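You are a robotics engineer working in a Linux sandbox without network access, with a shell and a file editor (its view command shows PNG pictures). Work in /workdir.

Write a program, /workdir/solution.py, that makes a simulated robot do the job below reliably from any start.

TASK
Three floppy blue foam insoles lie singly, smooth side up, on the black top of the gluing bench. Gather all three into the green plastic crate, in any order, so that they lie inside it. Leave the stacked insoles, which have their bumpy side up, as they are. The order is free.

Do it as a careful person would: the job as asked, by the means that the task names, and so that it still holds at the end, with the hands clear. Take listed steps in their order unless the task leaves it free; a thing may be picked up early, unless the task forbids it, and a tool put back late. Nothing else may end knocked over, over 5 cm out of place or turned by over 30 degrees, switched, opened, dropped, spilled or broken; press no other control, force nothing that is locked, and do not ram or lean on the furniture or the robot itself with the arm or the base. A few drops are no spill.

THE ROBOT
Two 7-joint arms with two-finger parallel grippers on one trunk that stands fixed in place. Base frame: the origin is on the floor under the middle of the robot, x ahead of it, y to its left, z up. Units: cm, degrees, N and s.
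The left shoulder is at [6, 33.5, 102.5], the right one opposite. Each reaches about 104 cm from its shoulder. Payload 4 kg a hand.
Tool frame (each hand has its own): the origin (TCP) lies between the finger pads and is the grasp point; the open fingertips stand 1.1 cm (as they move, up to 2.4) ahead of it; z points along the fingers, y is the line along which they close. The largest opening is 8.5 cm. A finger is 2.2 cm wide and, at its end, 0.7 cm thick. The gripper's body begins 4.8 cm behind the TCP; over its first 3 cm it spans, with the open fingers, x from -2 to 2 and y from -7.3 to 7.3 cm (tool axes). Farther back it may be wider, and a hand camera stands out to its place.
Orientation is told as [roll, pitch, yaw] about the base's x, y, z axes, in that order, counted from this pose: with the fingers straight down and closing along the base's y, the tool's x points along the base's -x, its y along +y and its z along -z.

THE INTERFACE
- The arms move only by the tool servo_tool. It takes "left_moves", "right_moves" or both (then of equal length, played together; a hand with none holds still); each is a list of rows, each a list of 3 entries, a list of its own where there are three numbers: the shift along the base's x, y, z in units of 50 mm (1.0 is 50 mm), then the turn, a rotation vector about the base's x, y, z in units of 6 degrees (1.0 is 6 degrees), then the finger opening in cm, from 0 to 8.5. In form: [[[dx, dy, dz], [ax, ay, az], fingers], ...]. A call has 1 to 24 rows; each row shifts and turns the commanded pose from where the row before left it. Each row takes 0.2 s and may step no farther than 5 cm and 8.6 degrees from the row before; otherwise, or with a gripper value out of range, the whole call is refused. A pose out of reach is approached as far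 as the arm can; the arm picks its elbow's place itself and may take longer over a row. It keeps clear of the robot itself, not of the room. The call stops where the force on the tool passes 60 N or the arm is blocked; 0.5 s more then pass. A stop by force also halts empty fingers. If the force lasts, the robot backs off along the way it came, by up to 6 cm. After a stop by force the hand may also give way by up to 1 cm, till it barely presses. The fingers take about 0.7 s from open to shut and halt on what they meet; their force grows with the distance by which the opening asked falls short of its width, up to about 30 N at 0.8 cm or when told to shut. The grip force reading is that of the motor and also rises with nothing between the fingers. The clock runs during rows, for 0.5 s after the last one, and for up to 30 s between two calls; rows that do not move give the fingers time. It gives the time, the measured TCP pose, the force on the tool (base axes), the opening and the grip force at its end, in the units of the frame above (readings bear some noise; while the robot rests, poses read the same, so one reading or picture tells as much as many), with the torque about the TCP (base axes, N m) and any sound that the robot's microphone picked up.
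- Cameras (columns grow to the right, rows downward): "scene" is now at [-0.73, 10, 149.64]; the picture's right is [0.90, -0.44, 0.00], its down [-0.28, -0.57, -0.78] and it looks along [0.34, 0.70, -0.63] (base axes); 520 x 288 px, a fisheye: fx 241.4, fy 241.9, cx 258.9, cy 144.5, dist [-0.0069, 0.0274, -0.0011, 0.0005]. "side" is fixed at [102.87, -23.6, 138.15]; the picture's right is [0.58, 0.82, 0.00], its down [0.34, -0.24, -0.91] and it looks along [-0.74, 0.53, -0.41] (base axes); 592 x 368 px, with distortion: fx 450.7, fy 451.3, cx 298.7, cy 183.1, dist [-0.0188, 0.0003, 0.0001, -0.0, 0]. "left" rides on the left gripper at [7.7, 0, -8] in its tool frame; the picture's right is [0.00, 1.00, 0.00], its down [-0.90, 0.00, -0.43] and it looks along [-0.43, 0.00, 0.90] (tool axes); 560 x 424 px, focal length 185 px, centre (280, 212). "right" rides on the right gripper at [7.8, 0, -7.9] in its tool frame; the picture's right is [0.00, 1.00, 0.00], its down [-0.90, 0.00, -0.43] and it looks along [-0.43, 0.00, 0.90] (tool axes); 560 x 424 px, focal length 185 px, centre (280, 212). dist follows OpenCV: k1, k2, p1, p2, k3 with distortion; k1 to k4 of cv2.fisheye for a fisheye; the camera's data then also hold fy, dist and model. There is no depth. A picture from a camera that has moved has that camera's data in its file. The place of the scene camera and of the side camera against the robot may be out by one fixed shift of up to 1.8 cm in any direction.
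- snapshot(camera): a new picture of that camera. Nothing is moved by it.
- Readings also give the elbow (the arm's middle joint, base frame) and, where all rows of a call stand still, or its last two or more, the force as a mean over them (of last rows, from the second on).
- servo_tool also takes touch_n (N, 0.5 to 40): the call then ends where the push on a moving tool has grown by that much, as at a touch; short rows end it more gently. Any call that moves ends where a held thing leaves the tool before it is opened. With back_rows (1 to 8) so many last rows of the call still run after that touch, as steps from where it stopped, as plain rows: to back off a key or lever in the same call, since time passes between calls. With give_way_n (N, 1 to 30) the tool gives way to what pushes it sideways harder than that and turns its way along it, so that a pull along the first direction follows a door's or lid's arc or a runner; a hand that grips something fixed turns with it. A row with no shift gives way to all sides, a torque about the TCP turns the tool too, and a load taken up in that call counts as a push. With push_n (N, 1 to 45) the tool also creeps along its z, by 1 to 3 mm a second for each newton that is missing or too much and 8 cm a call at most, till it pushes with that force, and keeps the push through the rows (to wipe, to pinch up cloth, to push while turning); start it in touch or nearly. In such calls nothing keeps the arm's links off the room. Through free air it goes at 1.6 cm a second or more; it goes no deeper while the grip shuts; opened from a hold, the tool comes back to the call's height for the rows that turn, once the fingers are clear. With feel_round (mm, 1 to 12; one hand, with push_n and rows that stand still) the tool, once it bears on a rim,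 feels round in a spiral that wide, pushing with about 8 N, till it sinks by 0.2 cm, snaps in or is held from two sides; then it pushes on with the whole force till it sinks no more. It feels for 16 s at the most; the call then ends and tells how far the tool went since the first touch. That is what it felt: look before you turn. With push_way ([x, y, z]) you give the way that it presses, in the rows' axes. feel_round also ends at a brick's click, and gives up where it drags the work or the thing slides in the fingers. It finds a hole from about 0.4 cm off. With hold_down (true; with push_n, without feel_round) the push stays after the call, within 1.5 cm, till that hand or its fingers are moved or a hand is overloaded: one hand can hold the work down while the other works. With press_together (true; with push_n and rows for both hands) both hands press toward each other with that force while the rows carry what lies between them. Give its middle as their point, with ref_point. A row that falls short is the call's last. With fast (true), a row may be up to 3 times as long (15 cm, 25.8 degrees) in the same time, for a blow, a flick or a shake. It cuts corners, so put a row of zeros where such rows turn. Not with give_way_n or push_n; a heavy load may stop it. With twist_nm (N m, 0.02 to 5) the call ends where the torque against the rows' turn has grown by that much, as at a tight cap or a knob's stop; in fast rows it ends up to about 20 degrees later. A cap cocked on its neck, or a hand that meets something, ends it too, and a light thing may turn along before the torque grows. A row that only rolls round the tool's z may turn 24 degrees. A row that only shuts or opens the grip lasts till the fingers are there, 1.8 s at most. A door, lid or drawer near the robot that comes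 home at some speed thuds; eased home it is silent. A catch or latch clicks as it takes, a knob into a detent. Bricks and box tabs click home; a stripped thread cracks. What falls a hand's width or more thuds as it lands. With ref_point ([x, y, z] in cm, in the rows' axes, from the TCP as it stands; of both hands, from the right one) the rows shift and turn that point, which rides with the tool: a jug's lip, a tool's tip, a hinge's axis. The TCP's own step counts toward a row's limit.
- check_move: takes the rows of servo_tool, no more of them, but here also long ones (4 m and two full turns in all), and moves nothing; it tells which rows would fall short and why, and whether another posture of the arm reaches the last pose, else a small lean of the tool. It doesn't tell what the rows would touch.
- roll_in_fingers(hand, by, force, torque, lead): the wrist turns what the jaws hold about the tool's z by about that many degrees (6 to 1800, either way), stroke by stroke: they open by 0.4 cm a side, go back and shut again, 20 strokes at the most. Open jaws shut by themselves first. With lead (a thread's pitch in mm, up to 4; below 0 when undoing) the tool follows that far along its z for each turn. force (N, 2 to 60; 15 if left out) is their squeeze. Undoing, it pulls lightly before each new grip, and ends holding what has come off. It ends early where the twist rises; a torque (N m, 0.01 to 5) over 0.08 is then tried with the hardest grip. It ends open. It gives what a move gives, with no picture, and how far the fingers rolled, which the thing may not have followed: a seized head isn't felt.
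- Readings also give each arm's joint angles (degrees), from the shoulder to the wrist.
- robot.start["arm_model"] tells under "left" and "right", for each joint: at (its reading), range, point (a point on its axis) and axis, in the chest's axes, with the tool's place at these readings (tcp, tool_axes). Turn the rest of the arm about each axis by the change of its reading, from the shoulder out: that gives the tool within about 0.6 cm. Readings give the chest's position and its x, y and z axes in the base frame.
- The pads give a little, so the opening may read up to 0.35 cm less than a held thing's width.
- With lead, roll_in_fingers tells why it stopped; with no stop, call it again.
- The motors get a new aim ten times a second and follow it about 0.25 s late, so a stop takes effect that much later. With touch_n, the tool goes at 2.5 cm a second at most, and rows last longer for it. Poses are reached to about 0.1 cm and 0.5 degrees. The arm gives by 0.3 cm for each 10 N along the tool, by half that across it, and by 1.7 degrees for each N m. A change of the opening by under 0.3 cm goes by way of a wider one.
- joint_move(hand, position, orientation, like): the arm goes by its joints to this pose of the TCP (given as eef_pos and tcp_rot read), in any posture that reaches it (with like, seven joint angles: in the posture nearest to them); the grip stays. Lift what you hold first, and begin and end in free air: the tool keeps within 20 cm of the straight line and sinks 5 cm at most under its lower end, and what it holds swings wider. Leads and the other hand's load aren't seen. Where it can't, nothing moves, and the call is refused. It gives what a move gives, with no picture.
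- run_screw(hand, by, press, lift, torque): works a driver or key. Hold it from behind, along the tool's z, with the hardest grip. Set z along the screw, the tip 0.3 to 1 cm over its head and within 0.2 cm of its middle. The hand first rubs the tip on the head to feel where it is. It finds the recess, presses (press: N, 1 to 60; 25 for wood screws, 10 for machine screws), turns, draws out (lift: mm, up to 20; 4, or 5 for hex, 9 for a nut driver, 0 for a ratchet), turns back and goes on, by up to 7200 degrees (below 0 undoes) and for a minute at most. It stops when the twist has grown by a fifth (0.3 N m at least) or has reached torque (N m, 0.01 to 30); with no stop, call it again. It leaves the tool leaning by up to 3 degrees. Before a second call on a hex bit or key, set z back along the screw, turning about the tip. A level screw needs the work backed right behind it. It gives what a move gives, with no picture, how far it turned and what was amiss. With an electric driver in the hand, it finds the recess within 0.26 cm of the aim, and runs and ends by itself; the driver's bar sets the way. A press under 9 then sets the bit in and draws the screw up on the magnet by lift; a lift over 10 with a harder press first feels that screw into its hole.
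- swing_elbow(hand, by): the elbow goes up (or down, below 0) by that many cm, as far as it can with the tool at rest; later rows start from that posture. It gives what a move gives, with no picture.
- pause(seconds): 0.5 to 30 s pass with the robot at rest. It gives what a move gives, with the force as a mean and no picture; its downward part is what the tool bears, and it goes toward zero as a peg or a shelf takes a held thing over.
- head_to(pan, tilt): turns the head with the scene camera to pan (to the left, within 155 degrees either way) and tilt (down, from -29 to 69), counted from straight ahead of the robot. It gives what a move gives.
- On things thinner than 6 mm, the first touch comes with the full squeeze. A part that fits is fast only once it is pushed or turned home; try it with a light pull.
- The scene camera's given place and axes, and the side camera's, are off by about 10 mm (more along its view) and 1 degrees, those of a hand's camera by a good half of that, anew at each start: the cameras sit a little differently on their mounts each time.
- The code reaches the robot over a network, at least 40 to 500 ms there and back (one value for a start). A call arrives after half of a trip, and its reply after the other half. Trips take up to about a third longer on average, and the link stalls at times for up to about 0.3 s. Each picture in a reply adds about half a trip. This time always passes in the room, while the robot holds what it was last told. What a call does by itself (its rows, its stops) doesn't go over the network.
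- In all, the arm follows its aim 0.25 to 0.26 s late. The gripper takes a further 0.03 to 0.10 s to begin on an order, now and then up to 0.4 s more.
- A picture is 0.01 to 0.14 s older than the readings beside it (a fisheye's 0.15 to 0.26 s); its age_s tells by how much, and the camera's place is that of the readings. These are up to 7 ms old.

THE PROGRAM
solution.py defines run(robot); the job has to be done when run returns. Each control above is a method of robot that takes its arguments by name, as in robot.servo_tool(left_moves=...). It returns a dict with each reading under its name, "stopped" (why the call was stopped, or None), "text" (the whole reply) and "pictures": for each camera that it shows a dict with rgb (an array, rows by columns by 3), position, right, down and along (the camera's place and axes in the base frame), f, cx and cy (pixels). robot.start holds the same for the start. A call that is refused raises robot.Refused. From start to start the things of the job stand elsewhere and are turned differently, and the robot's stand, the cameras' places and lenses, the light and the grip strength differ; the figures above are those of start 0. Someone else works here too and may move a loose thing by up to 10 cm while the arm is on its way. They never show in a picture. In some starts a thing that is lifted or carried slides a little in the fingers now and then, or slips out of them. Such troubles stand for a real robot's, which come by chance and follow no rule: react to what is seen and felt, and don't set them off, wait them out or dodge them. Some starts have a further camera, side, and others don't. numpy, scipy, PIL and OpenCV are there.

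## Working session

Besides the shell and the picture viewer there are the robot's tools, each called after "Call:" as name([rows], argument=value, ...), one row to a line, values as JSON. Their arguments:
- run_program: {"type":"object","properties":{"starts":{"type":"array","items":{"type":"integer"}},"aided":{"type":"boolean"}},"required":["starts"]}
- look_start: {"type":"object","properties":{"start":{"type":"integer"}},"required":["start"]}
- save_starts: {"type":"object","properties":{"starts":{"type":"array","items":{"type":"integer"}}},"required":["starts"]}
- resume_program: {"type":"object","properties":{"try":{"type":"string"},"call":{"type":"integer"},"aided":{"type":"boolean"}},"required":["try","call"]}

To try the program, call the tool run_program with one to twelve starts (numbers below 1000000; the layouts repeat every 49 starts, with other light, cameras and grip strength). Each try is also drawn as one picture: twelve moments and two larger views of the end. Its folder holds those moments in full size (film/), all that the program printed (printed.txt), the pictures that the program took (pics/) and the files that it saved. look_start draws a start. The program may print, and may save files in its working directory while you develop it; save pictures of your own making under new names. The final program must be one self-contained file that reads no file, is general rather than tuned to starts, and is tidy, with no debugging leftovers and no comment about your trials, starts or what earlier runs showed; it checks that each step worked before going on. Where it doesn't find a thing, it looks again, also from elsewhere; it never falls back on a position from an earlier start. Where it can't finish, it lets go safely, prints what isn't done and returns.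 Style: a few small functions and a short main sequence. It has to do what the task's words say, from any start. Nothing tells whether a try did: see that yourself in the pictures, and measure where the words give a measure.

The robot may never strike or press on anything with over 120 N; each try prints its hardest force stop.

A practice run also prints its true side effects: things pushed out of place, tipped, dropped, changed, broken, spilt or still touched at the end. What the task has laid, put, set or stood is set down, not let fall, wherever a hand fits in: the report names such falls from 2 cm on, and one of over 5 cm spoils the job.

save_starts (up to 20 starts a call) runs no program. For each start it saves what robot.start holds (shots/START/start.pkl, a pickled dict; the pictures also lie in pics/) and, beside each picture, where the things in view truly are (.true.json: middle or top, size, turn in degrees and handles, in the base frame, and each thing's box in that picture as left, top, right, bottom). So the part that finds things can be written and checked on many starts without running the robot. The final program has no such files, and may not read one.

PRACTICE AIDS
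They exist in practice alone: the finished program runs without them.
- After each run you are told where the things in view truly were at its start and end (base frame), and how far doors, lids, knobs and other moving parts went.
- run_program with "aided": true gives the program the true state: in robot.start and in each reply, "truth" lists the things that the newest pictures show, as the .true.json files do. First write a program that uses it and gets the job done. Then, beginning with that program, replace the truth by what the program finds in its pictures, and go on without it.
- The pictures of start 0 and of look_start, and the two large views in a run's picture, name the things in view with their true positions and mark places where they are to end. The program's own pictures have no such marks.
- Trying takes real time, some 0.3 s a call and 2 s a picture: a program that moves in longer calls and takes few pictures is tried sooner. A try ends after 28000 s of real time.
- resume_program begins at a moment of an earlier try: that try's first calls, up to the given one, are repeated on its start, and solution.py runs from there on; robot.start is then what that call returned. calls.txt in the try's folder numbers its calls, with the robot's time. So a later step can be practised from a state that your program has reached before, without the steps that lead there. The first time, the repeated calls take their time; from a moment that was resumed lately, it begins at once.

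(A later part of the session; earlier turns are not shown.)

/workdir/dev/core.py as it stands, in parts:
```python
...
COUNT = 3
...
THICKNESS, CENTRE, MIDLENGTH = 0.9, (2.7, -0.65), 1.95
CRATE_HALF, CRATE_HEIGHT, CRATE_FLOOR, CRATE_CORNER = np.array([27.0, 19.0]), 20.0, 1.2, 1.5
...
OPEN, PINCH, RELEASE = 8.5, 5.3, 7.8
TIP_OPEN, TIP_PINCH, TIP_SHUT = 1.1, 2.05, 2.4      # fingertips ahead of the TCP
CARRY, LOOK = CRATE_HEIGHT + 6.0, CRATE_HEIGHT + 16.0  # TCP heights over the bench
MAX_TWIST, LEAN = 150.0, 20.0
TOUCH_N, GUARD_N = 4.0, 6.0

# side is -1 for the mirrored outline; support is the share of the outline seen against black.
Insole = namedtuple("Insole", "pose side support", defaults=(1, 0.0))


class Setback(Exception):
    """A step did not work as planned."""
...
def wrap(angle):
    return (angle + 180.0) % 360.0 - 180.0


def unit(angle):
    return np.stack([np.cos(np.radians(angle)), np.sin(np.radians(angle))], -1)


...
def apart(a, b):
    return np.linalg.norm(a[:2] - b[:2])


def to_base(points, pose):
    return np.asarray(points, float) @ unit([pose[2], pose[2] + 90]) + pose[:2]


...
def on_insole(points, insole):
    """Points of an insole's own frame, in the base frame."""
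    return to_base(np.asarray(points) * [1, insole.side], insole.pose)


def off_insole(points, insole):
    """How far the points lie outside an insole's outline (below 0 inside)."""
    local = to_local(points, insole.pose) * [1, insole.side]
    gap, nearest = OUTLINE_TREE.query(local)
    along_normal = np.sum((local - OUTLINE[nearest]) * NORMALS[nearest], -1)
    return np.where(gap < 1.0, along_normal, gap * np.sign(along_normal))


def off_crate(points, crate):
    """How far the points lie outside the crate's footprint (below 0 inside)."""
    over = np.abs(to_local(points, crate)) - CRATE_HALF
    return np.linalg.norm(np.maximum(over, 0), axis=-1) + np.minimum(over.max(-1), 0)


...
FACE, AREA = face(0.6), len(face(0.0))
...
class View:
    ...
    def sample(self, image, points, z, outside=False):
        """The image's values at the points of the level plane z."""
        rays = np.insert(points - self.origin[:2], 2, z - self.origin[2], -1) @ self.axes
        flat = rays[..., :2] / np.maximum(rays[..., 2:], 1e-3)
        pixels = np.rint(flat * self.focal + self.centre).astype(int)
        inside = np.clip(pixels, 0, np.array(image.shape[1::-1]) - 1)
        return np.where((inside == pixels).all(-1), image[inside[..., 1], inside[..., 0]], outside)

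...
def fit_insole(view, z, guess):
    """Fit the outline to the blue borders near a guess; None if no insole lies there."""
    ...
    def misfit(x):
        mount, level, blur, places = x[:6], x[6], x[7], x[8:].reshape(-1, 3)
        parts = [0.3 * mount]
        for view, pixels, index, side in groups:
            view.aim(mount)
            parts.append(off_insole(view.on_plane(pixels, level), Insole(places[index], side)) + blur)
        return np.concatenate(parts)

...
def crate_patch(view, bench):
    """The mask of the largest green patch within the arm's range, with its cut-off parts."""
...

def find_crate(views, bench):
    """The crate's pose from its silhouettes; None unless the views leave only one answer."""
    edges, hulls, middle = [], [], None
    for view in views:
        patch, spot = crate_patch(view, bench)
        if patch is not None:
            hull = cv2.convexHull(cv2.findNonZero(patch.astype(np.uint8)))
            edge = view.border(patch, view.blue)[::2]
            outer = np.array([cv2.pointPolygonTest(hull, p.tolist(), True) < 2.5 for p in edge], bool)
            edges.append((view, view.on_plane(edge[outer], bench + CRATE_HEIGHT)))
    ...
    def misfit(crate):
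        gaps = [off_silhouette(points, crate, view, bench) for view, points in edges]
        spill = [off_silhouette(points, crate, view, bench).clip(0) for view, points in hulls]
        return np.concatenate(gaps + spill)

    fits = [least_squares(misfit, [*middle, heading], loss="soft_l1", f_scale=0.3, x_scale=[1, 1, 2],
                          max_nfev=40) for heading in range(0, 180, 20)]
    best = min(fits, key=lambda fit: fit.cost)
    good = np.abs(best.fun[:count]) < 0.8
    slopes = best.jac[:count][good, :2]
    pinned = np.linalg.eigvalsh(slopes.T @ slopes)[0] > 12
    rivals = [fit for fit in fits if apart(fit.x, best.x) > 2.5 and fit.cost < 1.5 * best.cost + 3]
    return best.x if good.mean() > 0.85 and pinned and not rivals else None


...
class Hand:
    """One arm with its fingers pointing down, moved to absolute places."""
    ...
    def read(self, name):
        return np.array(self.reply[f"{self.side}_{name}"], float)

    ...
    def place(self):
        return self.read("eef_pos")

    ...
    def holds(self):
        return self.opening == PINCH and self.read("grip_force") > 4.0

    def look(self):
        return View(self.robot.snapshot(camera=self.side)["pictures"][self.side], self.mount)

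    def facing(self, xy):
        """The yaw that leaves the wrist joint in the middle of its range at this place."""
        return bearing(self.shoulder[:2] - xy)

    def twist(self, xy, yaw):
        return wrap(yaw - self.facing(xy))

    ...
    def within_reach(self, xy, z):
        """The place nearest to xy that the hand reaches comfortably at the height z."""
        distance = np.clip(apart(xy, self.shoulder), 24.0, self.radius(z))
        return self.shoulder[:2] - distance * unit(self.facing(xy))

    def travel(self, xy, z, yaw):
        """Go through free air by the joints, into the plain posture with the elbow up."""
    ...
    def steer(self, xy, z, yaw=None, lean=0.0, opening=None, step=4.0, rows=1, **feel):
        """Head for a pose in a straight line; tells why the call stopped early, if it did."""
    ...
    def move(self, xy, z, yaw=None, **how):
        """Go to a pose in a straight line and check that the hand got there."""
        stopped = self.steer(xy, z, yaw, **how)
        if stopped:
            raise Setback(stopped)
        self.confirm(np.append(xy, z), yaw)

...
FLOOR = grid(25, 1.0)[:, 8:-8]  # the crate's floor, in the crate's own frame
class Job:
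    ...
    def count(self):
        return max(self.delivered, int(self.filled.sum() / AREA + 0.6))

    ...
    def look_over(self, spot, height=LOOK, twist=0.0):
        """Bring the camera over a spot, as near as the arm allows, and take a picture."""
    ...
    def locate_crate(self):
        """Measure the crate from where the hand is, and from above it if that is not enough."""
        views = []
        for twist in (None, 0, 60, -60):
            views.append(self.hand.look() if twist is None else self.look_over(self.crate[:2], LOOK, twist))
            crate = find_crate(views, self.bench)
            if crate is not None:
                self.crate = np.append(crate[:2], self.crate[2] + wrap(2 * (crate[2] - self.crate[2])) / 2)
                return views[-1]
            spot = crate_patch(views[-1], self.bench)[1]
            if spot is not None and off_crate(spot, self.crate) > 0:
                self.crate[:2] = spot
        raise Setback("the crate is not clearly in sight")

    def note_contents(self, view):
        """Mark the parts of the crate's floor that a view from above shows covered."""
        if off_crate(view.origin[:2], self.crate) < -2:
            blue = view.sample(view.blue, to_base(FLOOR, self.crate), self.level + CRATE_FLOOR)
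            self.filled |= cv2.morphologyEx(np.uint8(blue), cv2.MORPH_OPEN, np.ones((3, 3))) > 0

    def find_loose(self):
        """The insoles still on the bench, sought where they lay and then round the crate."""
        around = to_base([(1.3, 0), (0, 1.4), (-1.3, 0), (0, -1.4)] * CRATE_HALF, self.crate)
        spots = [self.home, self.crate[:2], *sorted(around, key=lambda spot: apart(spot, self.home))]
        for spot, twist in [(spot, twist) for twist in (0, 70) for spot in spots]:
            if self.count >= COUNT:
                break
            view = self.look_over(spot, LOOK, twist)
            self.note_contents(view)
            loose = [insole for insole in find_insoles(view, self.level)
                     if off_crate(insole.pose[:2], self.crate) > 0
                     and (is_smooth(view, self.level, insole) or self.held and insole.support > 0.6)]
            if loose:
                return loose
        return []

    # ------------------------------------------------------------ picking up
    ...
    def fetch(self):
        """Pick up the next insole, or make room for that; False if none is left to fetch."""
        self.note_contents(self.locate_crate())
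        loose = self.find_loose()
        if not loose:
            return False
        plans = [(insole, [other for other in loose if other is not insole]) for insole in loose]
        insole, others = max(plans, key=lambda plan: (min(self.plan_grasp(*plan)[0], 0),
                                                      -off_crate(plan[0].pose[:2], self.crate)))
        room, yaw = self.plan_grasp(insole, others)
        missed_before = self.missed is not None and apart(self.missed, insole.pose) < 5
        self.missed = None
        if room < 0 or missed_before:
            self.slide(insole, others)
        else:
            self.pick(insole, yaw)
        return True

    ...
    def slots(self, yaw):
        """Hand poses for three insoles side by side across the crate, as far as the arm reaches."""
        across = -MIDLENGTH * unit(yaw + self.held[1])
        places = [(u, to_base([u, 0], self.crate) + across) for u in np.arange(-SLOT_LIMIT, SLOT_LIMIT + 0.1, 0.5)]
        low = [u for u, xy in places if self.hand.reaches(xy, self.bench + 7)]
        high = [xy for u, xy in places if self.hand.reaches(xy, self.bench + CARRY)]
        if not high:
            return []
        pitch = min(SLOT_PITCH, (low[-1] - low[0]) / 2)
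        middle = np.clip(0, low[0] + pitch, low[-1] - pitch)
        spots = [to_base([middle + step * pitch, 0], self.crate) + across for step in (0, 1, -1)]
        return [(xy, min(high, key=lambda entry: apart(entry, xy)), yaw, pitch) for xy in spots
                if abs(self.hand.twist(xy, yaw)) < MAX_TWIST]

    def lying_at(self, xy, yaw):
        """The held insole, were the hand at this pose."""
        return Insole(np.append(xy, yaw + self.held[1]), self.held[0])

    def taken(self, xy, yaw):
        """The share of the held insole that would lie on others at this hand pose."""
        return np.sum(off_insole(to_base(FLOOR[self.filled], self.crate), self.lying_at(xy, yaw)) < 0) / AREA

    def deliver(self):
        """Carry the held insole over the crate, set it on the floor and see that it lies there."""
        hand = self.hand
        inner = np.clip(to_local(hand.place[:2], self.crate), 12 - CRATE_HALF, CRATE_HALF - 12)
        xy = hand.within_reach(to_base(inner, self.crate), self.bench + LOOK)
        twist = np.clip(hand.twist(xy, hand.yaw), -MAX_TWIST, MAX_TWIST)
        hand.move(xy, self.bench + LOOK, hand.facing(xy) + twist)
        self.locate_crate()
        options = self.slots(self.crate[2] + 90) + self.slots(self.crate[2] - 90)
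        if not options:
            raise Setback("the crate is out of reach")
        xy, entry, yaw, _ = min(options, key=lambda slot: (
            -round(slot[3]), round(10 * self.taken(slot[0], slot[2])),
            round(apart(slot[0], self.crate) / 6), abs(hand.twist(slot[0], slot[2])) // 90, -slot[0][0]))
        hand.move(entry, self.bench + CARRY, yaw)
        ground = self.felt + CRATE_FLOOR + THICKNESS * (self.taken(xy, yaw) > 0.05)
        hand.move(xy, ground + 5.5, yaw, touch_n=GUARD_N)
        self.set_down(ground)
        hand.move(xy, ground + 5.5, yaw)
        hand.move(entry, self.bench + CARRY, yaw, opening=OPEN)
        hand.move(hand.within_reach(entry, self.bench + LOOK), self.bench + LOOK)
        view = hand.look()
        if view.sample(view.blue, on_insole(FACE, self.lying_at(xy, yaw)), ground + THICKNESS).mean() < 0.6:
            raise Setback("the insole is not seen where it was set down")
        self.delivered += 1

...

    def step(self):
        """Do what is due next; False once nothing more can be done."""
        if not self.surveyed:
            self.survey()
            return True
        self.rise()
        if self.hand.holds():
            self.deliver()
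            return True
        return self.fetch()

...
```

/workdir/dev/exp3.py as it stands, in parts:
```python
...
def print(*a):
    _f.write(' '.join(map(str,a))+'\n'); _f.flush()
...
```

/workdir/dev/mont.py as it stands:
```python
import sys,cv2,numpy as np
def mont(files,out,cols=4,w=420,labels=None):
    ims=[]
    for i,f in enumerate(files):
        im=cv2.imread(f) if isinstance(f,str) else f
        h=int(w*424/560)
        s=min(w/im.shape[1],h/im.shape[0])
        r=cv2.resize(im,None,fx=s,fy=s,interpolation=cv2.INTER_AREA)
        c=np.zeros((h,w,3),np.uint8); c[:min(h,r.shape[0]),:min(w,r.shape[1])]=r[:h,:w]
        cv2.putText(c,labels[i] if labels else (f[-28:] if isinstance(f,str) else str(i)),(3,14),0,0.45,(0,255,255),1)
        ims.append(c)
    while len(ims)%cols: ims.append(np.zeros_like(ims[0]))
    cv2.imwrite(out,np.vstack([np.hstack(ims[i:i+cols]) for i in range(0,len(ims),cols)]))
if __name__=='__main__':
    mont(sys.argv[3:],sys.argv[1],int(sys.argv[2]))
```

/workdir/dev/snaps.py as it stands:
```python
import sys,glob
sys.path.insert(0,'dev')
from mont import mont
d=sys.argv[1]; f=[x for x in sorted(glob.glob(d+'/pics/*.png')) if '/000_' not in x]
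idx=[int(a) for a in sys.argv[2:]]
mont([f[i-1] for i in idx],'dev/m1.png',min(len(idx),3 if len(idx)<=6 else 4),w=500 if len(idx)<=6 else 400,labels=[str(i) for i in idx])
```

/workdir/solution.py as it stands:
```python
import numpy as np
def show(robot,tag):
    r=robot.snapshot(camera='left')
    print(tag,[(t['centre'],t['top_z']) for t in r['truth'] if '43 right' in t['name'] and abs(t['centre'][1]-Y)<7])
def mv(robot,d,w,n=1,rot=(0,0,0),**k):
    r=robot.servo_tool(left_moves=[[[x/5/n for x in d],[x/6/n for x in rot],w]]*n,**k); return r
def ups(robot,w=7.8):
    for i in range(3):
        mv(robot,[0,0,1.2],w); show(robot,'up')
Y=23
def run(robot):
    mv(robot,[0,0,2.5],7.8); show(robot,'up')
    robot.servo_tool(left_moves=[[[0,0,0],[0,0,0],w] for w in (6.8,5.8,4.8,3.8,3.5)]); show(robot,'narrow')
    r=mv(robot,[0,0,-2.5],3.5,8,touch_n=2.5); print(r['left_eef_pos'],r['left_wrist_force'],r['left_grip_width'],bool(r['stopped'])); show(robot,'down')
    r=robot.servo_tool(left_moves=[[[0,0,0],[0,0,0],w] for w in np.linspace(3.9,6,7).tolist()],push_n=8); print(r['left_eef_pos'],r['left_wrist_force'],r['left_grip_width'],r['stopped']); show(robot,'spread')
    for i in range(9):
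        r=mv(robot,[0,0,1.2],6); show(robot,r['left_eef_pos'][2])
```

```bash
cd /workdir && cp dev/core.py dev/core_v1.py && python3 - <<'E'
s=open('dev/core.py').read()
def rep(a,b):
    global s
    assert s.count(a)==1,(s.count(a),a)
    s=s.replace(a,b)
rep('''def find_crate(views, bench):
    """The crate's pose from its silhouettes; None unless the views leave only one answer."""''','''def find_crate(views, bench, known):
    """The crate's pose from its silhouettes; None if the views leave it in doubt."""''')
rep('''    return best.x if good.mean() > 0.85 and pinned and not rivals else None
''','''    if good.mean() > 0.85 and pinned and not rivals:
        return np.append(best.x[:2], known[2] + wrap(2 * (best.x[2] - known[2])) / 2)
    return known if count > 100 and np.mean(np.abs(misfit(known)) < 0.8) > 0.9 else None
''')
rep('''            crate = find_crate(views, self.bench)
            if crate is not None:
                self.crate = np.append(crate[:2], self.crate[2] + wrap(2 * (crate[2] - self.crate[2])) / 2)
                return views[-1]
            spot = crate_patch(views[-1], self.bench)[1]
            if spot is not None and off_crate(spot, self.crate) > 0:
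                self.crate[:2] = spot
''','''            crate = find_crate(views, self.bench, self.crate)
            if crate is not None:
                self.crate = crate
                return views[-1]
            spot = crate_patch(views[-1], self.bench)[1]
            if spot is not None and off_crate(spot, self.crate) > 0:
                self.crate = np.append(spot, self.crate[2])
''')
rep('''        if off_crate(view.origin[:2], self.crate) < -2:
            blue = view.sample(view.blue, to_base(FLOOR, self.crate), self.level + CRATE_FLOOR)
            self.filled |= cv2.morphologyEx(np.uint8(blue), cv2.MORPH_OPEN, np.ones((3, 3))) > 0
''','''        if off_crate(view.origin[:2], self.crate) < -2:
            points, z = to_base(FLOOR, self.crate), self.level + CRATE_FLOOR
            filled = np.where(view.sample(~view.hand, points, z), view.sample(view.blue, points, z), self.filled)
            self.filled = cv2.morphologyEx(np.uint8(filled), cv2.MORPH_OPEN, np.ones((3, 3))) > 0
''')
rep('''            if self.count >= COUNT:
                break
            view = self.look_over(spot, LOOK, twist)
''','''            view = self.look_over(spot, LOOK, twist)
''')
rep('''            if loose:
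                return loose
        return []
''','''            if loose or self.count >= COUNT:
                return loose
        return []
''')
rep('''        loose = self.find_loose()
        if not loose:''','''        loose = self.find_loose() if self.delivered < COUNT else []
        if not loose:''')
a=s.index('    def deliver(self):'); b=s.index('    def step(self):')
s=s[:a]+'''    def choose_slot(self):
        """The freest slot, the inner ones and those that need little twist first."""
        options = self.slots(self.crate[2] + 90) + self.slots(self.crate[2] - 90)
        if not options:
            raise Setback("the crate is out of reach")
        return min(options, key=lambda slot: (
            -round(slot.pitch), round(10 * self.taken(slot)), round(apart(slot.xy, self.crate) / 6),
            abs(self.hand.twist(slot.xy, slot.yaw)) // 90, apart(slot.xy, self.home)))

    def deliver(self):
        """Carry the held insole over the crate, set it on the floor and see that it lies there."""
        hand, slot, crate = self.hand, self.choose_slot(), self.crate
        above = hand.within_reach(slot.xy, self.bench + LOOK)
        hand.move(above, self.bench + LOOK, slot.yaw)
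        self.locate_crate()
        if apart(crate, self.crate) > 1.0 or abs(crate[2] - self.crate[2]) > 3:
            raise Setback("the crate is not where it was")
        hand.move(slot.entry, self.bench + CARRY, slot.yaw)
        ground = self.felt + CRATE_FLOOR + THICKNESS * (self.taken(slot) > 0.05)
        hand.move(slot.xy, ground + 5.5, slot.yaw, touch_n=GUARD_N)
        lying = self.set_down(ground)
        hand.move(slot.entry, self.bench + CARRY, slot.yaw, opening=OPEN)
        hand.move(above, self.bench + LOOK)
        view = hand.look()
        if view.sample(view.blue, on_insole(FACE, lying), ground + THICKNESS).mean() < 0.6:
            raise Setback("the insole is not seen where it was set down")
        self.delivered += 1

    def set_down(self, ground):
        """Lower the held insole till it all but rests, let go and rise clear; gives its place."""
        hand, xy = self.hand, self.hand.place[:2]
        hand.steer(xy, ground + TIP_PINCH + 0.4, step=0.4, touch_n=TOUCH_N)
        if not hand.holds():
            raise Setback("the insole left the fingers")
        lying = self.lying_at(xy, hand.yaw)
        hand.move(xy, hand.place[2], opening=RELEASE, rows=4)
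        hand.move(xy, ground + PEEL, step=0.8)
        if fit_insole(hand.look(), ground + THICKNESS, lying) is None:
            for sideways in (2.5, -2.5):  # foam may cling to a pad: rub it off against the ground
                hand.steer(xy + sideways * unit(hand.yaw + 90), ground + 7.0, touch_n=GUARD_N)
                hand.move(xy, ground + PEEL, step=0.8)
        return lying

    def rise(self):
        """Bring the hand upright and above the crate's rim; empty fingers open there."""
        hand, z = self.hand, self.bench + CARRY
        lean, opening = -hand.read("tcp_rot")[1], PINCH if hand.holds() else OPEN
        if hand.place[2] < z - 1:
            hand.move(hand.within_reach(hand.place[:2], z), z, lean=lean)
        if abs(lean) > 2 or opening != hand.opening:
            hand.move(hand.place[:2], hand.place[2], opening=opening)

'''+s[b:]
rep('''        return [(xy, min(high, key=lambda entry: apart(entry, xy)), yaw, pitch) for xy in spots''','''        return [Slot(xy, yaw, min(high, key=lambda entry: apart(entry, xy)), pitch) for xy in spots''')
rep('''    def taken(self, xy, yaw):
        """The share of the held insole that would lie on others at this hand pose."""
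        return np.sum(off_insole(to_base(FLOOR[self.filled], self.crate), self.lying_at(xy, yaw)) < 0) / AREA
''','''    def taken(self, slot):
        """The share of the held insole that would lie on others in this slot."""
        covered = to_base(FLOOR[self.filled], self.crate)
        return np.sum(off_insole(covered, self.lying_at(slot.xy, slot.yaw)) < 0) / AREA
''')
rep('''Insole = namedtuple("Insole", "pose side support", defaults=(1, 0.0))
''','''Insole = namedtuple("Insole", "pose side support", defaults=(1, 0.0))
# A hand pose in the crate; entry is where the hand passes the rim, pitch the slots' spacing.
Slot = namedtuple("Slot", "xy yaw entry pitch")
''')
rep('''MAX_TWIST, LEAN = 150.0, 20.0
''','''PEEL = 11.0                                            # a clinging insole stands on edge by here
MAX_TWIST, LEAN = 150.0, 20.0
''')
open('dev/core.py','w').write(s)
E
cat dev/core.py dev/tail.py > solution.py && python3 -c "import solution"
```

```text
(no output)
```

Call:
run_program(starts=[16,17,18,20,25,27,28,29,53,61,63,72])

```text
start 16: the program ran to its end; ended at 199 s after 91 calls; force stops 0; side effects: none; picture: runs/026_start16/film.png
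truly, at the start (base frame, cm): size 43 right insole middle [39.4, 23.0, 72.5]; spare crate top [31.8, 78.1, 73.2], turned -87.0 degrees; size 43 right insole middle [39.4, 35.0, 72.5]; size 43 right insole middle [39.4, 11.0, 72.5]
truly, at the end (base frame, cm): size 43 right insole middle [32.0, 67.5, 73.7]; spare crate top [31.8, 78.1, 73.2], turned -87.0 degrees; size 43 right insole middle [31.2, 78.4, 73.7]; size 43 right insole middle [30.4, 89.2, 73.7]
truly, parts that move: glue roller turns from 0 (shut) to 360 (open) degrees: 0 at the start, 0 to 0 on the way, 0 at the end
Done: all three insoles lie in the crate.

start 17: the program ran to its end; ended at 198 s after 89 calls; force stops 0; side effects: none; picture: runs/026_start17/film.png
truly, at the start (base frame, cm): size 43 right insole middle [39.4, 23.0, 72.5]; spare crate top [33.8, 80.8, 73.2], turned -60.0 degrees; size 43 right insole middle [39.4, 35.0, 72.5]; size 43 right insole middle [39.4, 11.0, 72.5]
truly, at the end (base frame, cm): size 43 right insole middle [38.9, 71.2, 73.7]; spare crate top [33.8, 80.8, 73.2], turned -60.0 degrees; size 43 right insole middle [33.1, 80.8, 73.7]; size 43 right insole middle [27.7, 90.3, 73.7]
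truly, parts that move: glue roller turns from 0 (shut) to 360 (open) degrees: 0 at the start, 0 to 0 on the way, 0 at the end; gluer switch turns from -45 (shut) to 45 (open) degrees: -45 at the start, -45 to -45 on the way, -45 at the end; belt switch turns from -45 (shut) to 45 (open) degrees: -45 at the start, -45 to -45 on the way, -45 at the end; belt speed dial turns from -45 (shut) to 45 (open) degrees: -45 at the start, -45 to -45 on the way, -45 at the end; heater switch turns from -45 (shut) to 45 (open) degrees: -45 at the start, -45 to -45 on the way, -45 at the end; temperature dial turns from -45 (shut) to 45 (open) degrees: 0 at the start, 0 to 0 on the way, 0 at the end
Done: all three insoles lie in the crate.

start 18: the program ran to its end; ended at 189 s after 91 calls; force stops 0; side effects: none; picture: runs/026_start18/film.png
truly, at the start (base frame, cm): size 43 right insole middle [39.4, 23.0, 72.5]; spare crate top [30.6, 79.0, 73.2], turned 47.0 degrees; size 43 right insole middle [39.4, 35.0, 72.5]; size 43 right insole middle [39.4, 11.0, 72.5]
truly, at the end (base frame, cm): size 43 right insole middle [23.0, 70.3, 73.7]; spare crate top [30.6, 79.0, 73.2], turned 47.0 degrees; size 43 right insole middle [30.7, 78.4, 73.7]; size 43 right insole middle [39.3, 86.9, 73.7]
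truly, parts that move: glue roller turns from 0 (shut) to 360 (open) degrees: 0 at the start, 0 to 0 on the way, 0 at the end; gluer switch turns from -45 (shut) to 45 (open) degrees: -45 at the start, -45 to -45 on the way, -45 at the end; belt switch turns from -45 (shut) to 45 (open) degrees: -45 at the start, -45 to -45 on the way, -45 at the end; belt speed dial turns from -45 (shut) to 45 (open) degrees: -45 at the start, -45 to -45 on the way, -45 at the end; heater switch turns from -45 (shut) to 45 (open) degrees: -45 at the start, -45 to -45 on the way, -45 at the end; temperature dial turns from -45 (shut) to 45 (open) degrees: 0 at the start, 0 to 0 on the way, 0 at the end
Done: all three insoles lie in the crate.

start 20: the program ran to its end; ended at 188 s after 89 calls; force stops 0; side effects: none; picture: runs/026_start20/film.png
truly, at the start (base frame, cm): size 43 right insole middle [39.4, 18.0, 72.5]; spare crate top [31.0, 74.6, 73.2], turned -75.0 degrees; size 43 right insole middle [39.4, 30.0, 72.5]; size 43 right insole middle [39.4, 6.0, 72.5]; spare crate middle [31.0, 74.6, 82.0], turned -75.0 degrees
truly, at the end (base frame, cm): size 43 right insole middle [33.3, 64.2, 73.7]; spare crate top [31.0, 74.6, 73.2], turned -75.0 degrees; size 43 right insole middle [30.4, 74.7, 73.7]; size 43 right insole middle [27.6, 85.4, 73.7]
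truly, parts that move: glue roller turns from 0 (shut) to 360 (open) degrees: 0 at the start, 0 to 0 on the way, 0 at the end
Done: all three insoles lie in the crate.

start 25: the program ran to its end; ended at 221 s after 91 calls; force stops 0; side effects: none; picture: runs/026_start25/film.png
truly, at the start (base frame, cm): size 43 right insole middle [39.4, 18.0, 72.5]; spare crate top [31.7, 72.6, 73.2], turned -17.0 degrees; size 43 right insole middle [39.4, 30.0, 72.5]; size 43 right insole middle [39.4, 6.0, 72.5]
truly, at the end (base frame, cm): size 43 right insole middle [42.0, 68.7, 73.7]; spare crate top [31.7, 72.6, 73.2], turned -17.0 degrees; size 43 right insole middle [31.2, 72.2, 73.7]; size 43 right insole middle [21.7, 75.5, 73.7]
truly, parts that move: glue roller turns from 0 (shut) to 360 (open) degrees: 0 at the start, 0 to 0 on the way, 0 at the end; belt speed dial turns from -45 (shut) to 45 (open) degrees: -45 at the start, -45 to -45 on the way, -45 at the end; heater switch turns from -45 (shut) to 45 (open) degrees: -45 at the start, -45 to -45 on the way, -45 at the end
Done: all three insoles lie in the crate.

start 27: the program ran to its end; ended at 238 s after 97 calls; force stops 0; side effects: none; picture: runs/026_start27/film.png
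truly, at the start (base frame, cm): size 43 right insole middle [44.4, 23.0, 72.5]; spare crate top [38.8, 68.5, 73.2], turned -177.0 degrees; size 43 right insole middle [44.4, 35.0, 72.5]; size 43 right insole middle [44.4, 11.0, 72.5]
truly, at the end (base frame, cm): size 43 right insole middle [49.3, 68.3, 73.7]; spare crate top [38.8, 68.5, 73.2], turned -177.0 degrees; size 43 right insole middle [38.0, 67.5, 73.7]; size 43 right insole middle [34.0, 66.5, 74.4]
truly, parts that move: glue roller turns from 0 (shut) to 360 (open) degrees: 0 at the start, 0 to 0 on the way, 0 at the end; belt switch turns from -45 (shut) to 45 (open) degrees: -45 at the start, -45 to -45 on the way, -45 at the end; belt speed dial turns from -45 (shut) to 45 (open) degrees: -45 at the start, -45 to -45 on the way, -45 at the end
Setback: the insole is not seen where it was set down
Done: all three insoles lie in the crate.

start 28: the program ran to its end; ended at 180 s after 89 calls; force stops 0; side effects: none; picture: runs/026_start28/film.png
truly, at the start (base frame, cm): size 43 right insole middle [39.4, 23.0, 72.5]; spare crate top [31.4, 66.9, 73.2], turned -179.0 degrees; size 43 right insole middle [39.4, 35.0, 72.5]; size 43 right insole middle [39.4, 11.0, 72.5]
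truly, at the end (base frame, cm): size 43 right insole middle [41.8, 66.5, 73.7]; spare crate top [31.4, 66.9, 73.2], turned -179.0 degrees; size 43 right insole middle [31.0, 65.9, 73.7]; size 43 right insole middle [19.9, 66.0, 73.7]
truly, parts that move: glue roller turns from 0 (shut) to 360 (open) degrees: 0 at the start, 0 to 0 on the way, 0 at the end
Done: all three insoles lie in the crate.

start 29: the program ran to its end; ended at 185 s after 89 calls; force stops 0; side effects: none; picture: runs/026_start29/film.png
truly, at the start (base frame, cm): size 43 right insole middle [44.4, 23.0, 72.5]; spare crate top [34.7, 72.8, 73.2], turned -70.0 degrees; size 43 right insole middle [44.4, 35.0, 72.5]; size 43 right insole middle [44.4, 11.0, 72.5]
truly, at the end (base frame, cm): size 43 right insole middle [37.8, 62.7, 73.7]; spare crate top [34.7, 72.8, 73.2], turned -70.0 degrees; size 43 right insole middle [34.0, 72.9, 73.7]; size 43 right insole middle [30.2, 83.3, 73.7]
truly, parts that move: glue roller turns from 0 (shut) to 360 (open) degrees: 0 at the start, 0 to 0 on the way, 0 at the end; handle of the glue can turns from 0 (shut) to 90 (open) degrees: -0 at the start, -0 to -0 on the way, -0 at the end
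Done: all three insoles lie in the crate.

start 53: the program ran to its end; ended at 241 s after 105 calls; force stops 0; side effects: none; picture: runs/026_start53/film.png
truly, at the start (base frame, cm): size 43 right insole middle [44.4, 28.0, 72.5]; spare crate top [41.1, 78.3, 73.2], turned 71.0 degrees; size 43 right insole middle [44.4, 40.0, 72.5]; size 43 right insole middle [44.4, 16.0, 72.5]
truly, at the end (base frame, cm): size 43 right insole middle [40.7, 79.1, 73.7]; spare crate top [41.1, 78.3, 73.2], turned 71.0 degrees; size 43 right insole middle [44.1, 89.4, 73.7]; size 43 right insole middle [37.2, 68.5, 73.7]
truly, parts that move: glue roller turns from 0 (shut) to 360 (open) degrees: 0 at the start, 0 to 0 on the way, 0 at the end; gluer switch turns from -45 (shut) to 45 (open) degrees: -45 at the start, -45 to -45 on the way, -45 at the end; belt switch turns from -45 (shut) to 45 (open) degrees: -45 at the start, -45 to -45 on the way, -45 at the end; belt speed dial turns from -45 (shut) to 45 (open) degrees: -45 at the start, -45 to -45 on the way, -45 at the end; heater switch turns from -45 (shut) to 45 (open) degrees: -45 at the start, -45 to -45 on the way, -45 at the end; temperature dial turns from -45 (shut) to 45 (open) degrees: 0 at the start, 0 to 0 on the way, 0 at the end
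Done: all three insoles lie in the crate.

start 61: the program ran to its end; ended at 202 s after 95 calls; force stops 0; side effects: none; picture: runs/026_start61/film.png
truly, at the start (base frame, cm): size 43 right insole middle [44.4, 28.0, 72.5]; spare crate top [34.7, 93.0, 73.2], turned 110.0 degrees; size 43 right insole middle [44.4, 40.0, 72.5]; size 43 right insole middle [44.4, 16.0, 72.5]
truly, at the end (base frame, cm): size 43 right insole middle [40.1, 81.1, 73.7]; spare crate top [34.7, 93.0, 73.2], turned 110.0 degrees; size 43 right insole middle [36.5, 91.1, 73.7]; size 43 right insole middle [32.4, 101.6, 73.7]
truly, parts that move: gluer switch turns from -45 (shut) to 45 (open) degrees: -45 at the start, -45 to -45 on the way, -45 at the end; glue roller turns from 0 (shut) to 360 (open) degrees: 0 at the start, 0 to 0 on the way, 0 at the end; handle of the glue can turns from 0 (shut) to 90 (open) degrees: -0 at the start, -0 to -0 on the way, -0 at the end; belt speed dial turns from -45 (shut) to 45 (open) degrees: -45 at the start, -45 to -45 on the way, -45 at the end; belt switch turns from -45 (shut) to 45 (open) degrees: -45 at the start, -45 to -45 on the way, -45 at the end; heater switch turns from -45 (shut) to 45 (open) degrees: -45 at the start, -45 to -45 on the way, -45 at the end; temperature dial turns from -45 (shut) to 45 (open) degrees: 0 at the start, 0 to 0 on the way, 0 at the end
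Done: all three insoles lie in the crate.

start 63: the program ran to its end; ended at 188 s after 93 calls; force stops 0; side effects: none; picture: runs/026_start63/film.png
truly, at the start (base frame, cm): size 43 right insole middle [58.3, -4.5, 72.5]; spare crate top [81.5, 35.5, 73.2], turned 143.0 degrees; size 43 right insole middle [66.8, 4.0, 72.5]; size 43 right insole middle [49.8, -13.0, 72.5]
truly, at the end (base frame, cm): size 43 right insole middle [71.8, 44.0, 73.7]; spare crate top [81.5, 35.5, 73.2], turned 143.0 degrees; size 43 right insole middle [79.5, 38.2, 73.7]; size 43 right insole middle [75.6, 41.0, 74.5]; size 43 left insole middle [64.3, -74.0, 96.3]; size 43 left insole middle [63.2, -72.3, 92.0]; size 43 left insole middle [61.7, -70.4, 88.6]; size 43 left insole middle [62.2, -70.9, 89.5]; size 43 left insole middle [63.8, -72.8, 92.8]; size 43 left insole middle [64.0, -73.7, 93.7]; size 43 left insole middle [64.9, -74.4, 95.3]; size 43 left insole middle [63.6, -72.1, 91.1]; size 43 left insole middle [62.8, -72.3, 90.3]; size 43 left insole middle [65.1, -73.9, 94.5]; size 43 left insole middle [62.2, -70.6, 87.7]; size 43 left insole middle [62.2, -70.4, 86.9]
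Done: all three insoles lie in the crate.

start 72: the program ran to its end; ended at 183 s after 89 calls; force stops 0; side effects: none; picture: runs/026_start72/film.png
truly, at the start (base frame, cm): size 43 right insole middle [39.4, 23.0, 72.5]; spare crate top [26.8, 70.5, 73.2], turned 178.0 degrees; size 43 right insole middle [39.4, 35.0, 72.5]; size 43 right insole middle [39.4, 11.0, 72.5]
truly, at the end (base frame, cm): size 43 right insole middle [37.3, 69.5, 73.7]; spare crate top [26.8, 70.5, 73.2], turned 178.0 degrees; size 43 right insole middle [27.6, 69.9, 73.7]; size 43 right insole middle [15.3, 70.4, 73.7]
truly, parts that move: glue roller turns from 0 (shut) to 360 (open) degrees: 0 at the start, 0 to 0 on the way, 0 at the end; gluer switch turns from -45 (shut) to 45 (open) degrees: -45 at the start, -45 to -45 on the way, -45 at the end; belt switch turns from -45 (shut) to 45 (open) degrees: -45 at the start, -45 to -45 on the way, -45 at the end; belt speed dial turns from -45 (shut) to 45 (open) degrees: -45 at the start, -45 to -45 on the way, -45 at the end
Done: all three insoles lie in the crate.
```

```bash
cd /workdir; cat > dev/chk.sh <<'E'
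for d in runs/$1_*; do echo "$d calls $(wc -l < $d/calls.txt) snaps $(grep -c ' snap ' $d/log.txt) rub $(grep -c 'set_down/steer' $d/log.txt) heldlooks $(grep -c 'deliver/locate_crate/look_over/look' $d/log.txt) slides $(grep -c plan_slide $d/log.txt) $(tr '\n' ' ' < $d/printed.txt | cut -c1-300)"; done
E
sh dev/chk.sh 026
```

```text
runs/026_start16 calls 91 snaps 32 rub 3 heldlooks 0 slides 0 Done: all three insoles lie in the crate. 
runs/026_start17 calls 89 snaps 32 rub 3 heldlooks 0 slides 0 Done: all three insoles lie in the crate. 
runs/026_start18 calls 91 snaps 32 rub 3 heldlooks 0 slides 0 Done: all three insoles lie in the crate. 
runs/026_start20 calls 89 snaps 32 rub 3 heldlooks 0 slides 0 Done: all three insoles lie in the crate. 
runs/026_start25 calls 91 snaps 33 rub 3 heldlooks 1 slides 0 Done: all three insoles lie in the crate. 
runs/026_start27 calls 97 snaps 33 rub 5 heldlooks 0 slides 0 Setback: the insole is not seen where it was set down Done: all three insoles lie in the crate. 
runs/026_start28 calls 89 snaps 32 rub 3 heldlooks 0 slides 0 Done: all three insoles lie in the crate. 
runs/026_start29 calls 89 snaps 32 rub 3 heldlooks 0 slides 0 Done: all three insoles lie in the crate. 
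runs/026_start53 calls 105 snaps 37 rub 3 heldlooks 0 slides 1 Done: all three insoles lie in the crate. 
runs/026_start61 calls 95 snaps 32 rub 3 heldlooks 0 slides 0 Done: all three insoles lie in the crate. 
runs/026_start63 calls 93 snaps 32 rub 5 heldlooks 0 slides 0 Done: all three insoles lie in the crate. 
runs/026_start72 calls 89 snaps 32 rub 3 heldlooks 0 slides 0 Done: all three insoles lie in the crate. 
```

```bash
cd /workdir; tail -32 runs/026_start27/log.txt | cut -c1-160; python3 dev/snaps.py runs/026_start27 28 29 30 31 32 33
```

```text
72 snap 27 fetch/pick/recheck/look
  == recheck [([46.9, 10.3, 176.7], 1, 0.34)]
73 servo l t183 [46.86, 10.35, 76.21] [-0.1, 0.2, 176.3] F [0.0, 1.1, 0.2] w 8.52 g 0.1  fetch/pick/move/steer
74 servo l t186 [46.81, 10.56, 73.08] [0.0, -0.1, 176.7] F [-0.9, 0.6, 0.5] w 8.52 g 0.2 stopped in row 10 (left hand): the force on the tool changed by as much
75 servo l t187 [46.94, 10.32, 73.99] [0.0, 0.0, 176.8] F [0.4, 1.4, 0.5] w 5.61 g 13.1  fetch/pick/move/steer
76 servo l t189 [47.1, 10.15, 78.09] [0.0, 0.0, 176.8] F [-0.1, -0.6, -0.7] w 5.58 g 12.9  fetch/pick/move/steer
77 snap 28 _run_code/fetch/pick/look
78 servo l t192 [46.86, 10.37, 98.26] [0.0, 0.0, 176.8] F [-0.5, -0.5, -1.0] w 5.58 g 13.0  pick/rise/move/steer
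  == pick (np.float64(71.97), (np.float64(1.0), np.float64(-0.0)))
79 servo l t196 [27.61, 69.84, 107.96] [-0.2, -0.1, -87.8] F [0.7, -0.3, -0.8] w 5.58 g 13.0  _run_code/deliver/move/steer
80 snap 29 _run_code/deliver/locate_crate/look
  == locate_crate [38.88 68.56  2.73]
81 servo l t200 [27.67, 70.11, 98.27] [0.3, 0.2, -87.3] F [-0.2, -0.2, -0.4] w 5.58 g 13.7  _run_code/deliver/move/steer
82 servo l t208 [27.95, 70.11, 78.5] [-0.1, -0.1, -87.6] F [-0.9, 0.1, -0.7] w 5.58 g 12.7  _run_code/deliver/move/steer
83 servo l t211 [27.95, 70.12, 75.75] [-0.1, -0.1, -87.6] F [0.2, 0.7, -0.1] w 5.58 g 13.0  _run_code/deliver/set_down/steer
84 servo l t213 [27.83, 70.18, 75.86] [-0.1, -0.1, -87.6] F [-0.4, 0.7, -0.5] w 7.8 g 0.0  deliver/set_down/move/steer
85 servo l t216 [27.86, 70.06, 84.09] [0.3, 0.1, -87.6] F [-0.6, 0.3, 0.6] w 7.8 g 0.1  deliver/set_down/move/steer
86 snap 30 _run_code/deliver/set_down/look
87 servo l t219 [30.42, 70.07, 80.2] [0.3, 0.0, -87.6] F [-0.6, 0.1, -0.2] w 7.8 g 0.1  _run_code/deliver/set_down/steer
88 servo l t221 [28.11, 70.25, 84.12] [-0.1, -0.1, -87.5] F [0.5, -0.4, -0.2] w 7.8 g 0.1  deliver/set_down/move/steer
89 servo l t224 [25.41, 69.77, 80.09] [-0.5, 0.1, -87.6] F [-0.3, -0.2, -0.2] w 7.8 g 0.0  _run_code/deliver/set_down/steer
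90 servo l t226 [27.99, 70.49, 84.2] [0.1, 0.1, -87.5] F [0.2, -0.4, -0.2] w 7.8 g 0.1  deliver/set_down/move/steer
91 servo l t228 [27.59, 69.85, 98.14] [0.1, 0.2, -87.6] F [-0.4, -0.1, 0.8] w 8.27 g 0.1  _run_code/deliver/move/steer
92 servo l t230 [27.75, 70.17, 108.23] [0.0, -0.3, -87.6] F [0.0, 0.9, -0.6] w 8.27 g 0.1  _run_code/deliver/move/steer
93 snap 31 _run_module_as_main/_run_code/deliver/look
  !! deliver the insole is not seen where it was set down
94 snap 32 _run_code/fetch/locate_crate/look
  == locate_crate [38.89 68.58  2.85]
95 servo l t235 [36.95, 24.84, 108.05] [-0.1, -0.1, 164.6] F [0.1, 0.0, -0.3] w 8.27 g 0.2  find_loose/look_over/move/steer
96 snap 33 fetch/find_loose/look_over/look
  == find_loose ([], np.float64(2.6564102564102563), 2)
97 servo l t238 [44.4, 23.04, 108.25] [0.2, 0.0, 165.0] F [0.3, -1.2, -0.2] w 8.27 g 0.1  _run_code/withdraw/move/steer
```

View /workdir/dev/m1.png

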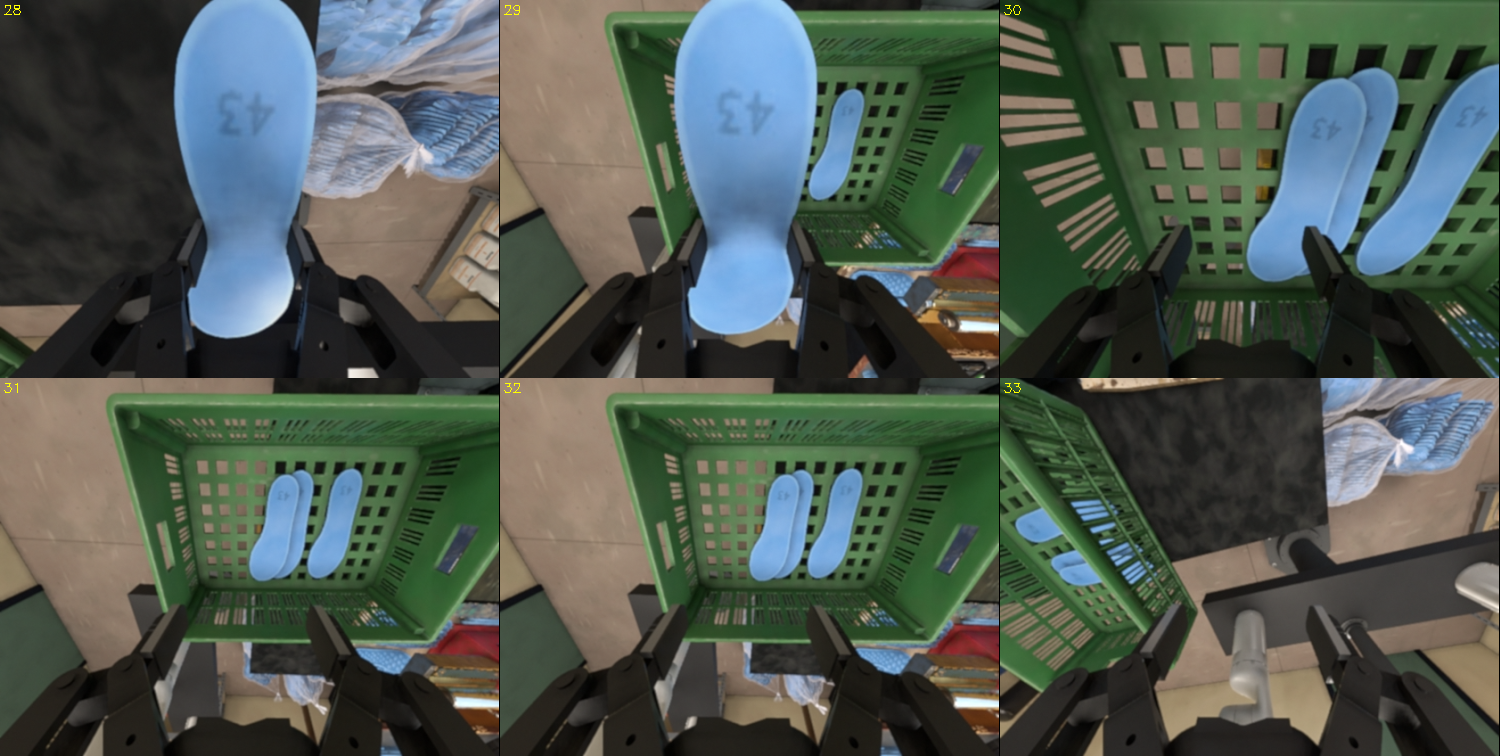

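```bash
cd /workdir && python3 - <<'E'
import re,glob,numpy as np
for f in sorted(glob.glob('runs/016_*/log.txt')):
    rows=[]
    for l in open(f):
        m=re.match(r'(\d+) ([\d.]+) ([\d.]+) ([\d.]+) ([\d.]+) ([\d.]+) \[([\d.]+), ([\d.]+), ([\d.]+)\] ([\d.]+)',l)
        if m: rows.append([float(x) for x in m.groups()])
    r=np.array(rows); r=r[r[:,0]<42]
    print(f,len(r),'x',np.percentile(r[:,6],[5,50,95]))
    for q in r:
        if abs(q[7]-22.9)>0.35: print('   ',q[[0,1,2,4,5,6,7,9]])
E
```

```text
runs/016_start0/log.txt 42 x [39.4 39.6 39.7]
    [10.    5.3   5.63  5.63 12.5  39.6  22.   72.9 ]
    [14.    5.7   5.93  5.93  9.8  39.5  22.   72.9 ]
    [41.    5.7   5.98  5.98  9.2  39.7  21.7  77.  ]
runs/016_start5/log.txt 6 x [40.1   40.2   40.375]
    [ 5.    5.7   6.03  5.81  3.6  40.3  23.9  72.9 ]
runs/016_start6/log.txt 42 x [39.3 39.5 39.7]
    [ 6.    4.9   5.44  5.39 13.5  39.5  22.1  72.9 ]
    [12.    4.9   5.44  5.44 14.6  39.5  22.1  72.9 ]
    [15.    4.9   5.5   5.42 14.1  39.5  21.5  72.9 ]
    [24.    4.9   5.45  5.45 14.7  39.4  22.2  72.9 ]
    [25.    5.3   5.72  5.72 12.1  39.6  21.6  72.9 ]
    [39.    4.9   5.52  5.41 14.5  39.7  22.3  72.9 ]
runs/016_start7/log.txt 24 x [39.315 39.5   39.985]
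    [ 3.    4.9   5.44  5.28 15.8  40.2  21.6  72.9 ]
    [17.    5.7   5.95  5.95  9.3  39.6  22.4  72.9 ]
    [23.    5.7   6.01  6.01  8.9  39.3  22.2  76.9 ]
```

```bash
cd /workdir && cat > dev/cyc.py <<'E'

def run(robot):
    f=open('log.txt','w')
    def P(*a): f.write(' '.join(map(str,a))+'\n'); f.flush()
    hs=[Hand(robot,'left'),Hand(robot,'right')]
    h,idle=hs
    spot = idle.shoulder[:2] + 33 * unit(idle.outward * 35)
    idle.travel(spot, 114, idle.facing(spot))
    def snap():
        r=robot.snapshot(camera='left')
        return min([t for t in r['truth'] if '43 right' in t['name']],key=lambda t:abs(t['centre'][1]-23))
    h.travel(np.array([36,23.]),104,177)
    h.move(np.array([42,22.2]),80,177)
    t=snap(); u,v=unit(177),unit(267)
    for k in range(36):
        off=[-1.6,-0.8,0.6][k%3]
        xy=np.array(t['centre'][:2])-2.65*u+0.65*v+off*u; back=np.array([42,22.2])+off*u
        try:
            h.move(xy,73.3,177,opening=8.5,step=1.5)
            h.move(xy,74.05,177,opening=PINCH,rows=4); w0=h.read('grip_width'),h.read('grip_force')
            h.move(back,82,177); h.move(back,74.45,177,step=1.5); w1=h.read('grip_width'),h.read('grip_force')
            h.move(h.place[:2],h.place[2],opening=7.8,rows=4)
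            h.move(h.place[:2],76.5,opening=8.5)
            t=snap()
            P(k,off,*w0,*w1,t['centre'],t['top_z'],'STUCK' if t['top_z']>73.4 else '')
            if t['top_z']>73.4:
                h.move(h.place[:2],84,step=1); t=snap(); P('   ',t['centre'],t['top_z'])
                if t['top_z']>73.4 or abs(t['centre'][1]-23)>3: break
                h.move(np.array(t['centre'][:2])-2.65*u+0.65*v,77,177)
        except Setback as e:
            P('setback',e); break
E
cat dev/core.py dev/cyc.py > solution.py
```

```text
(no output)
```

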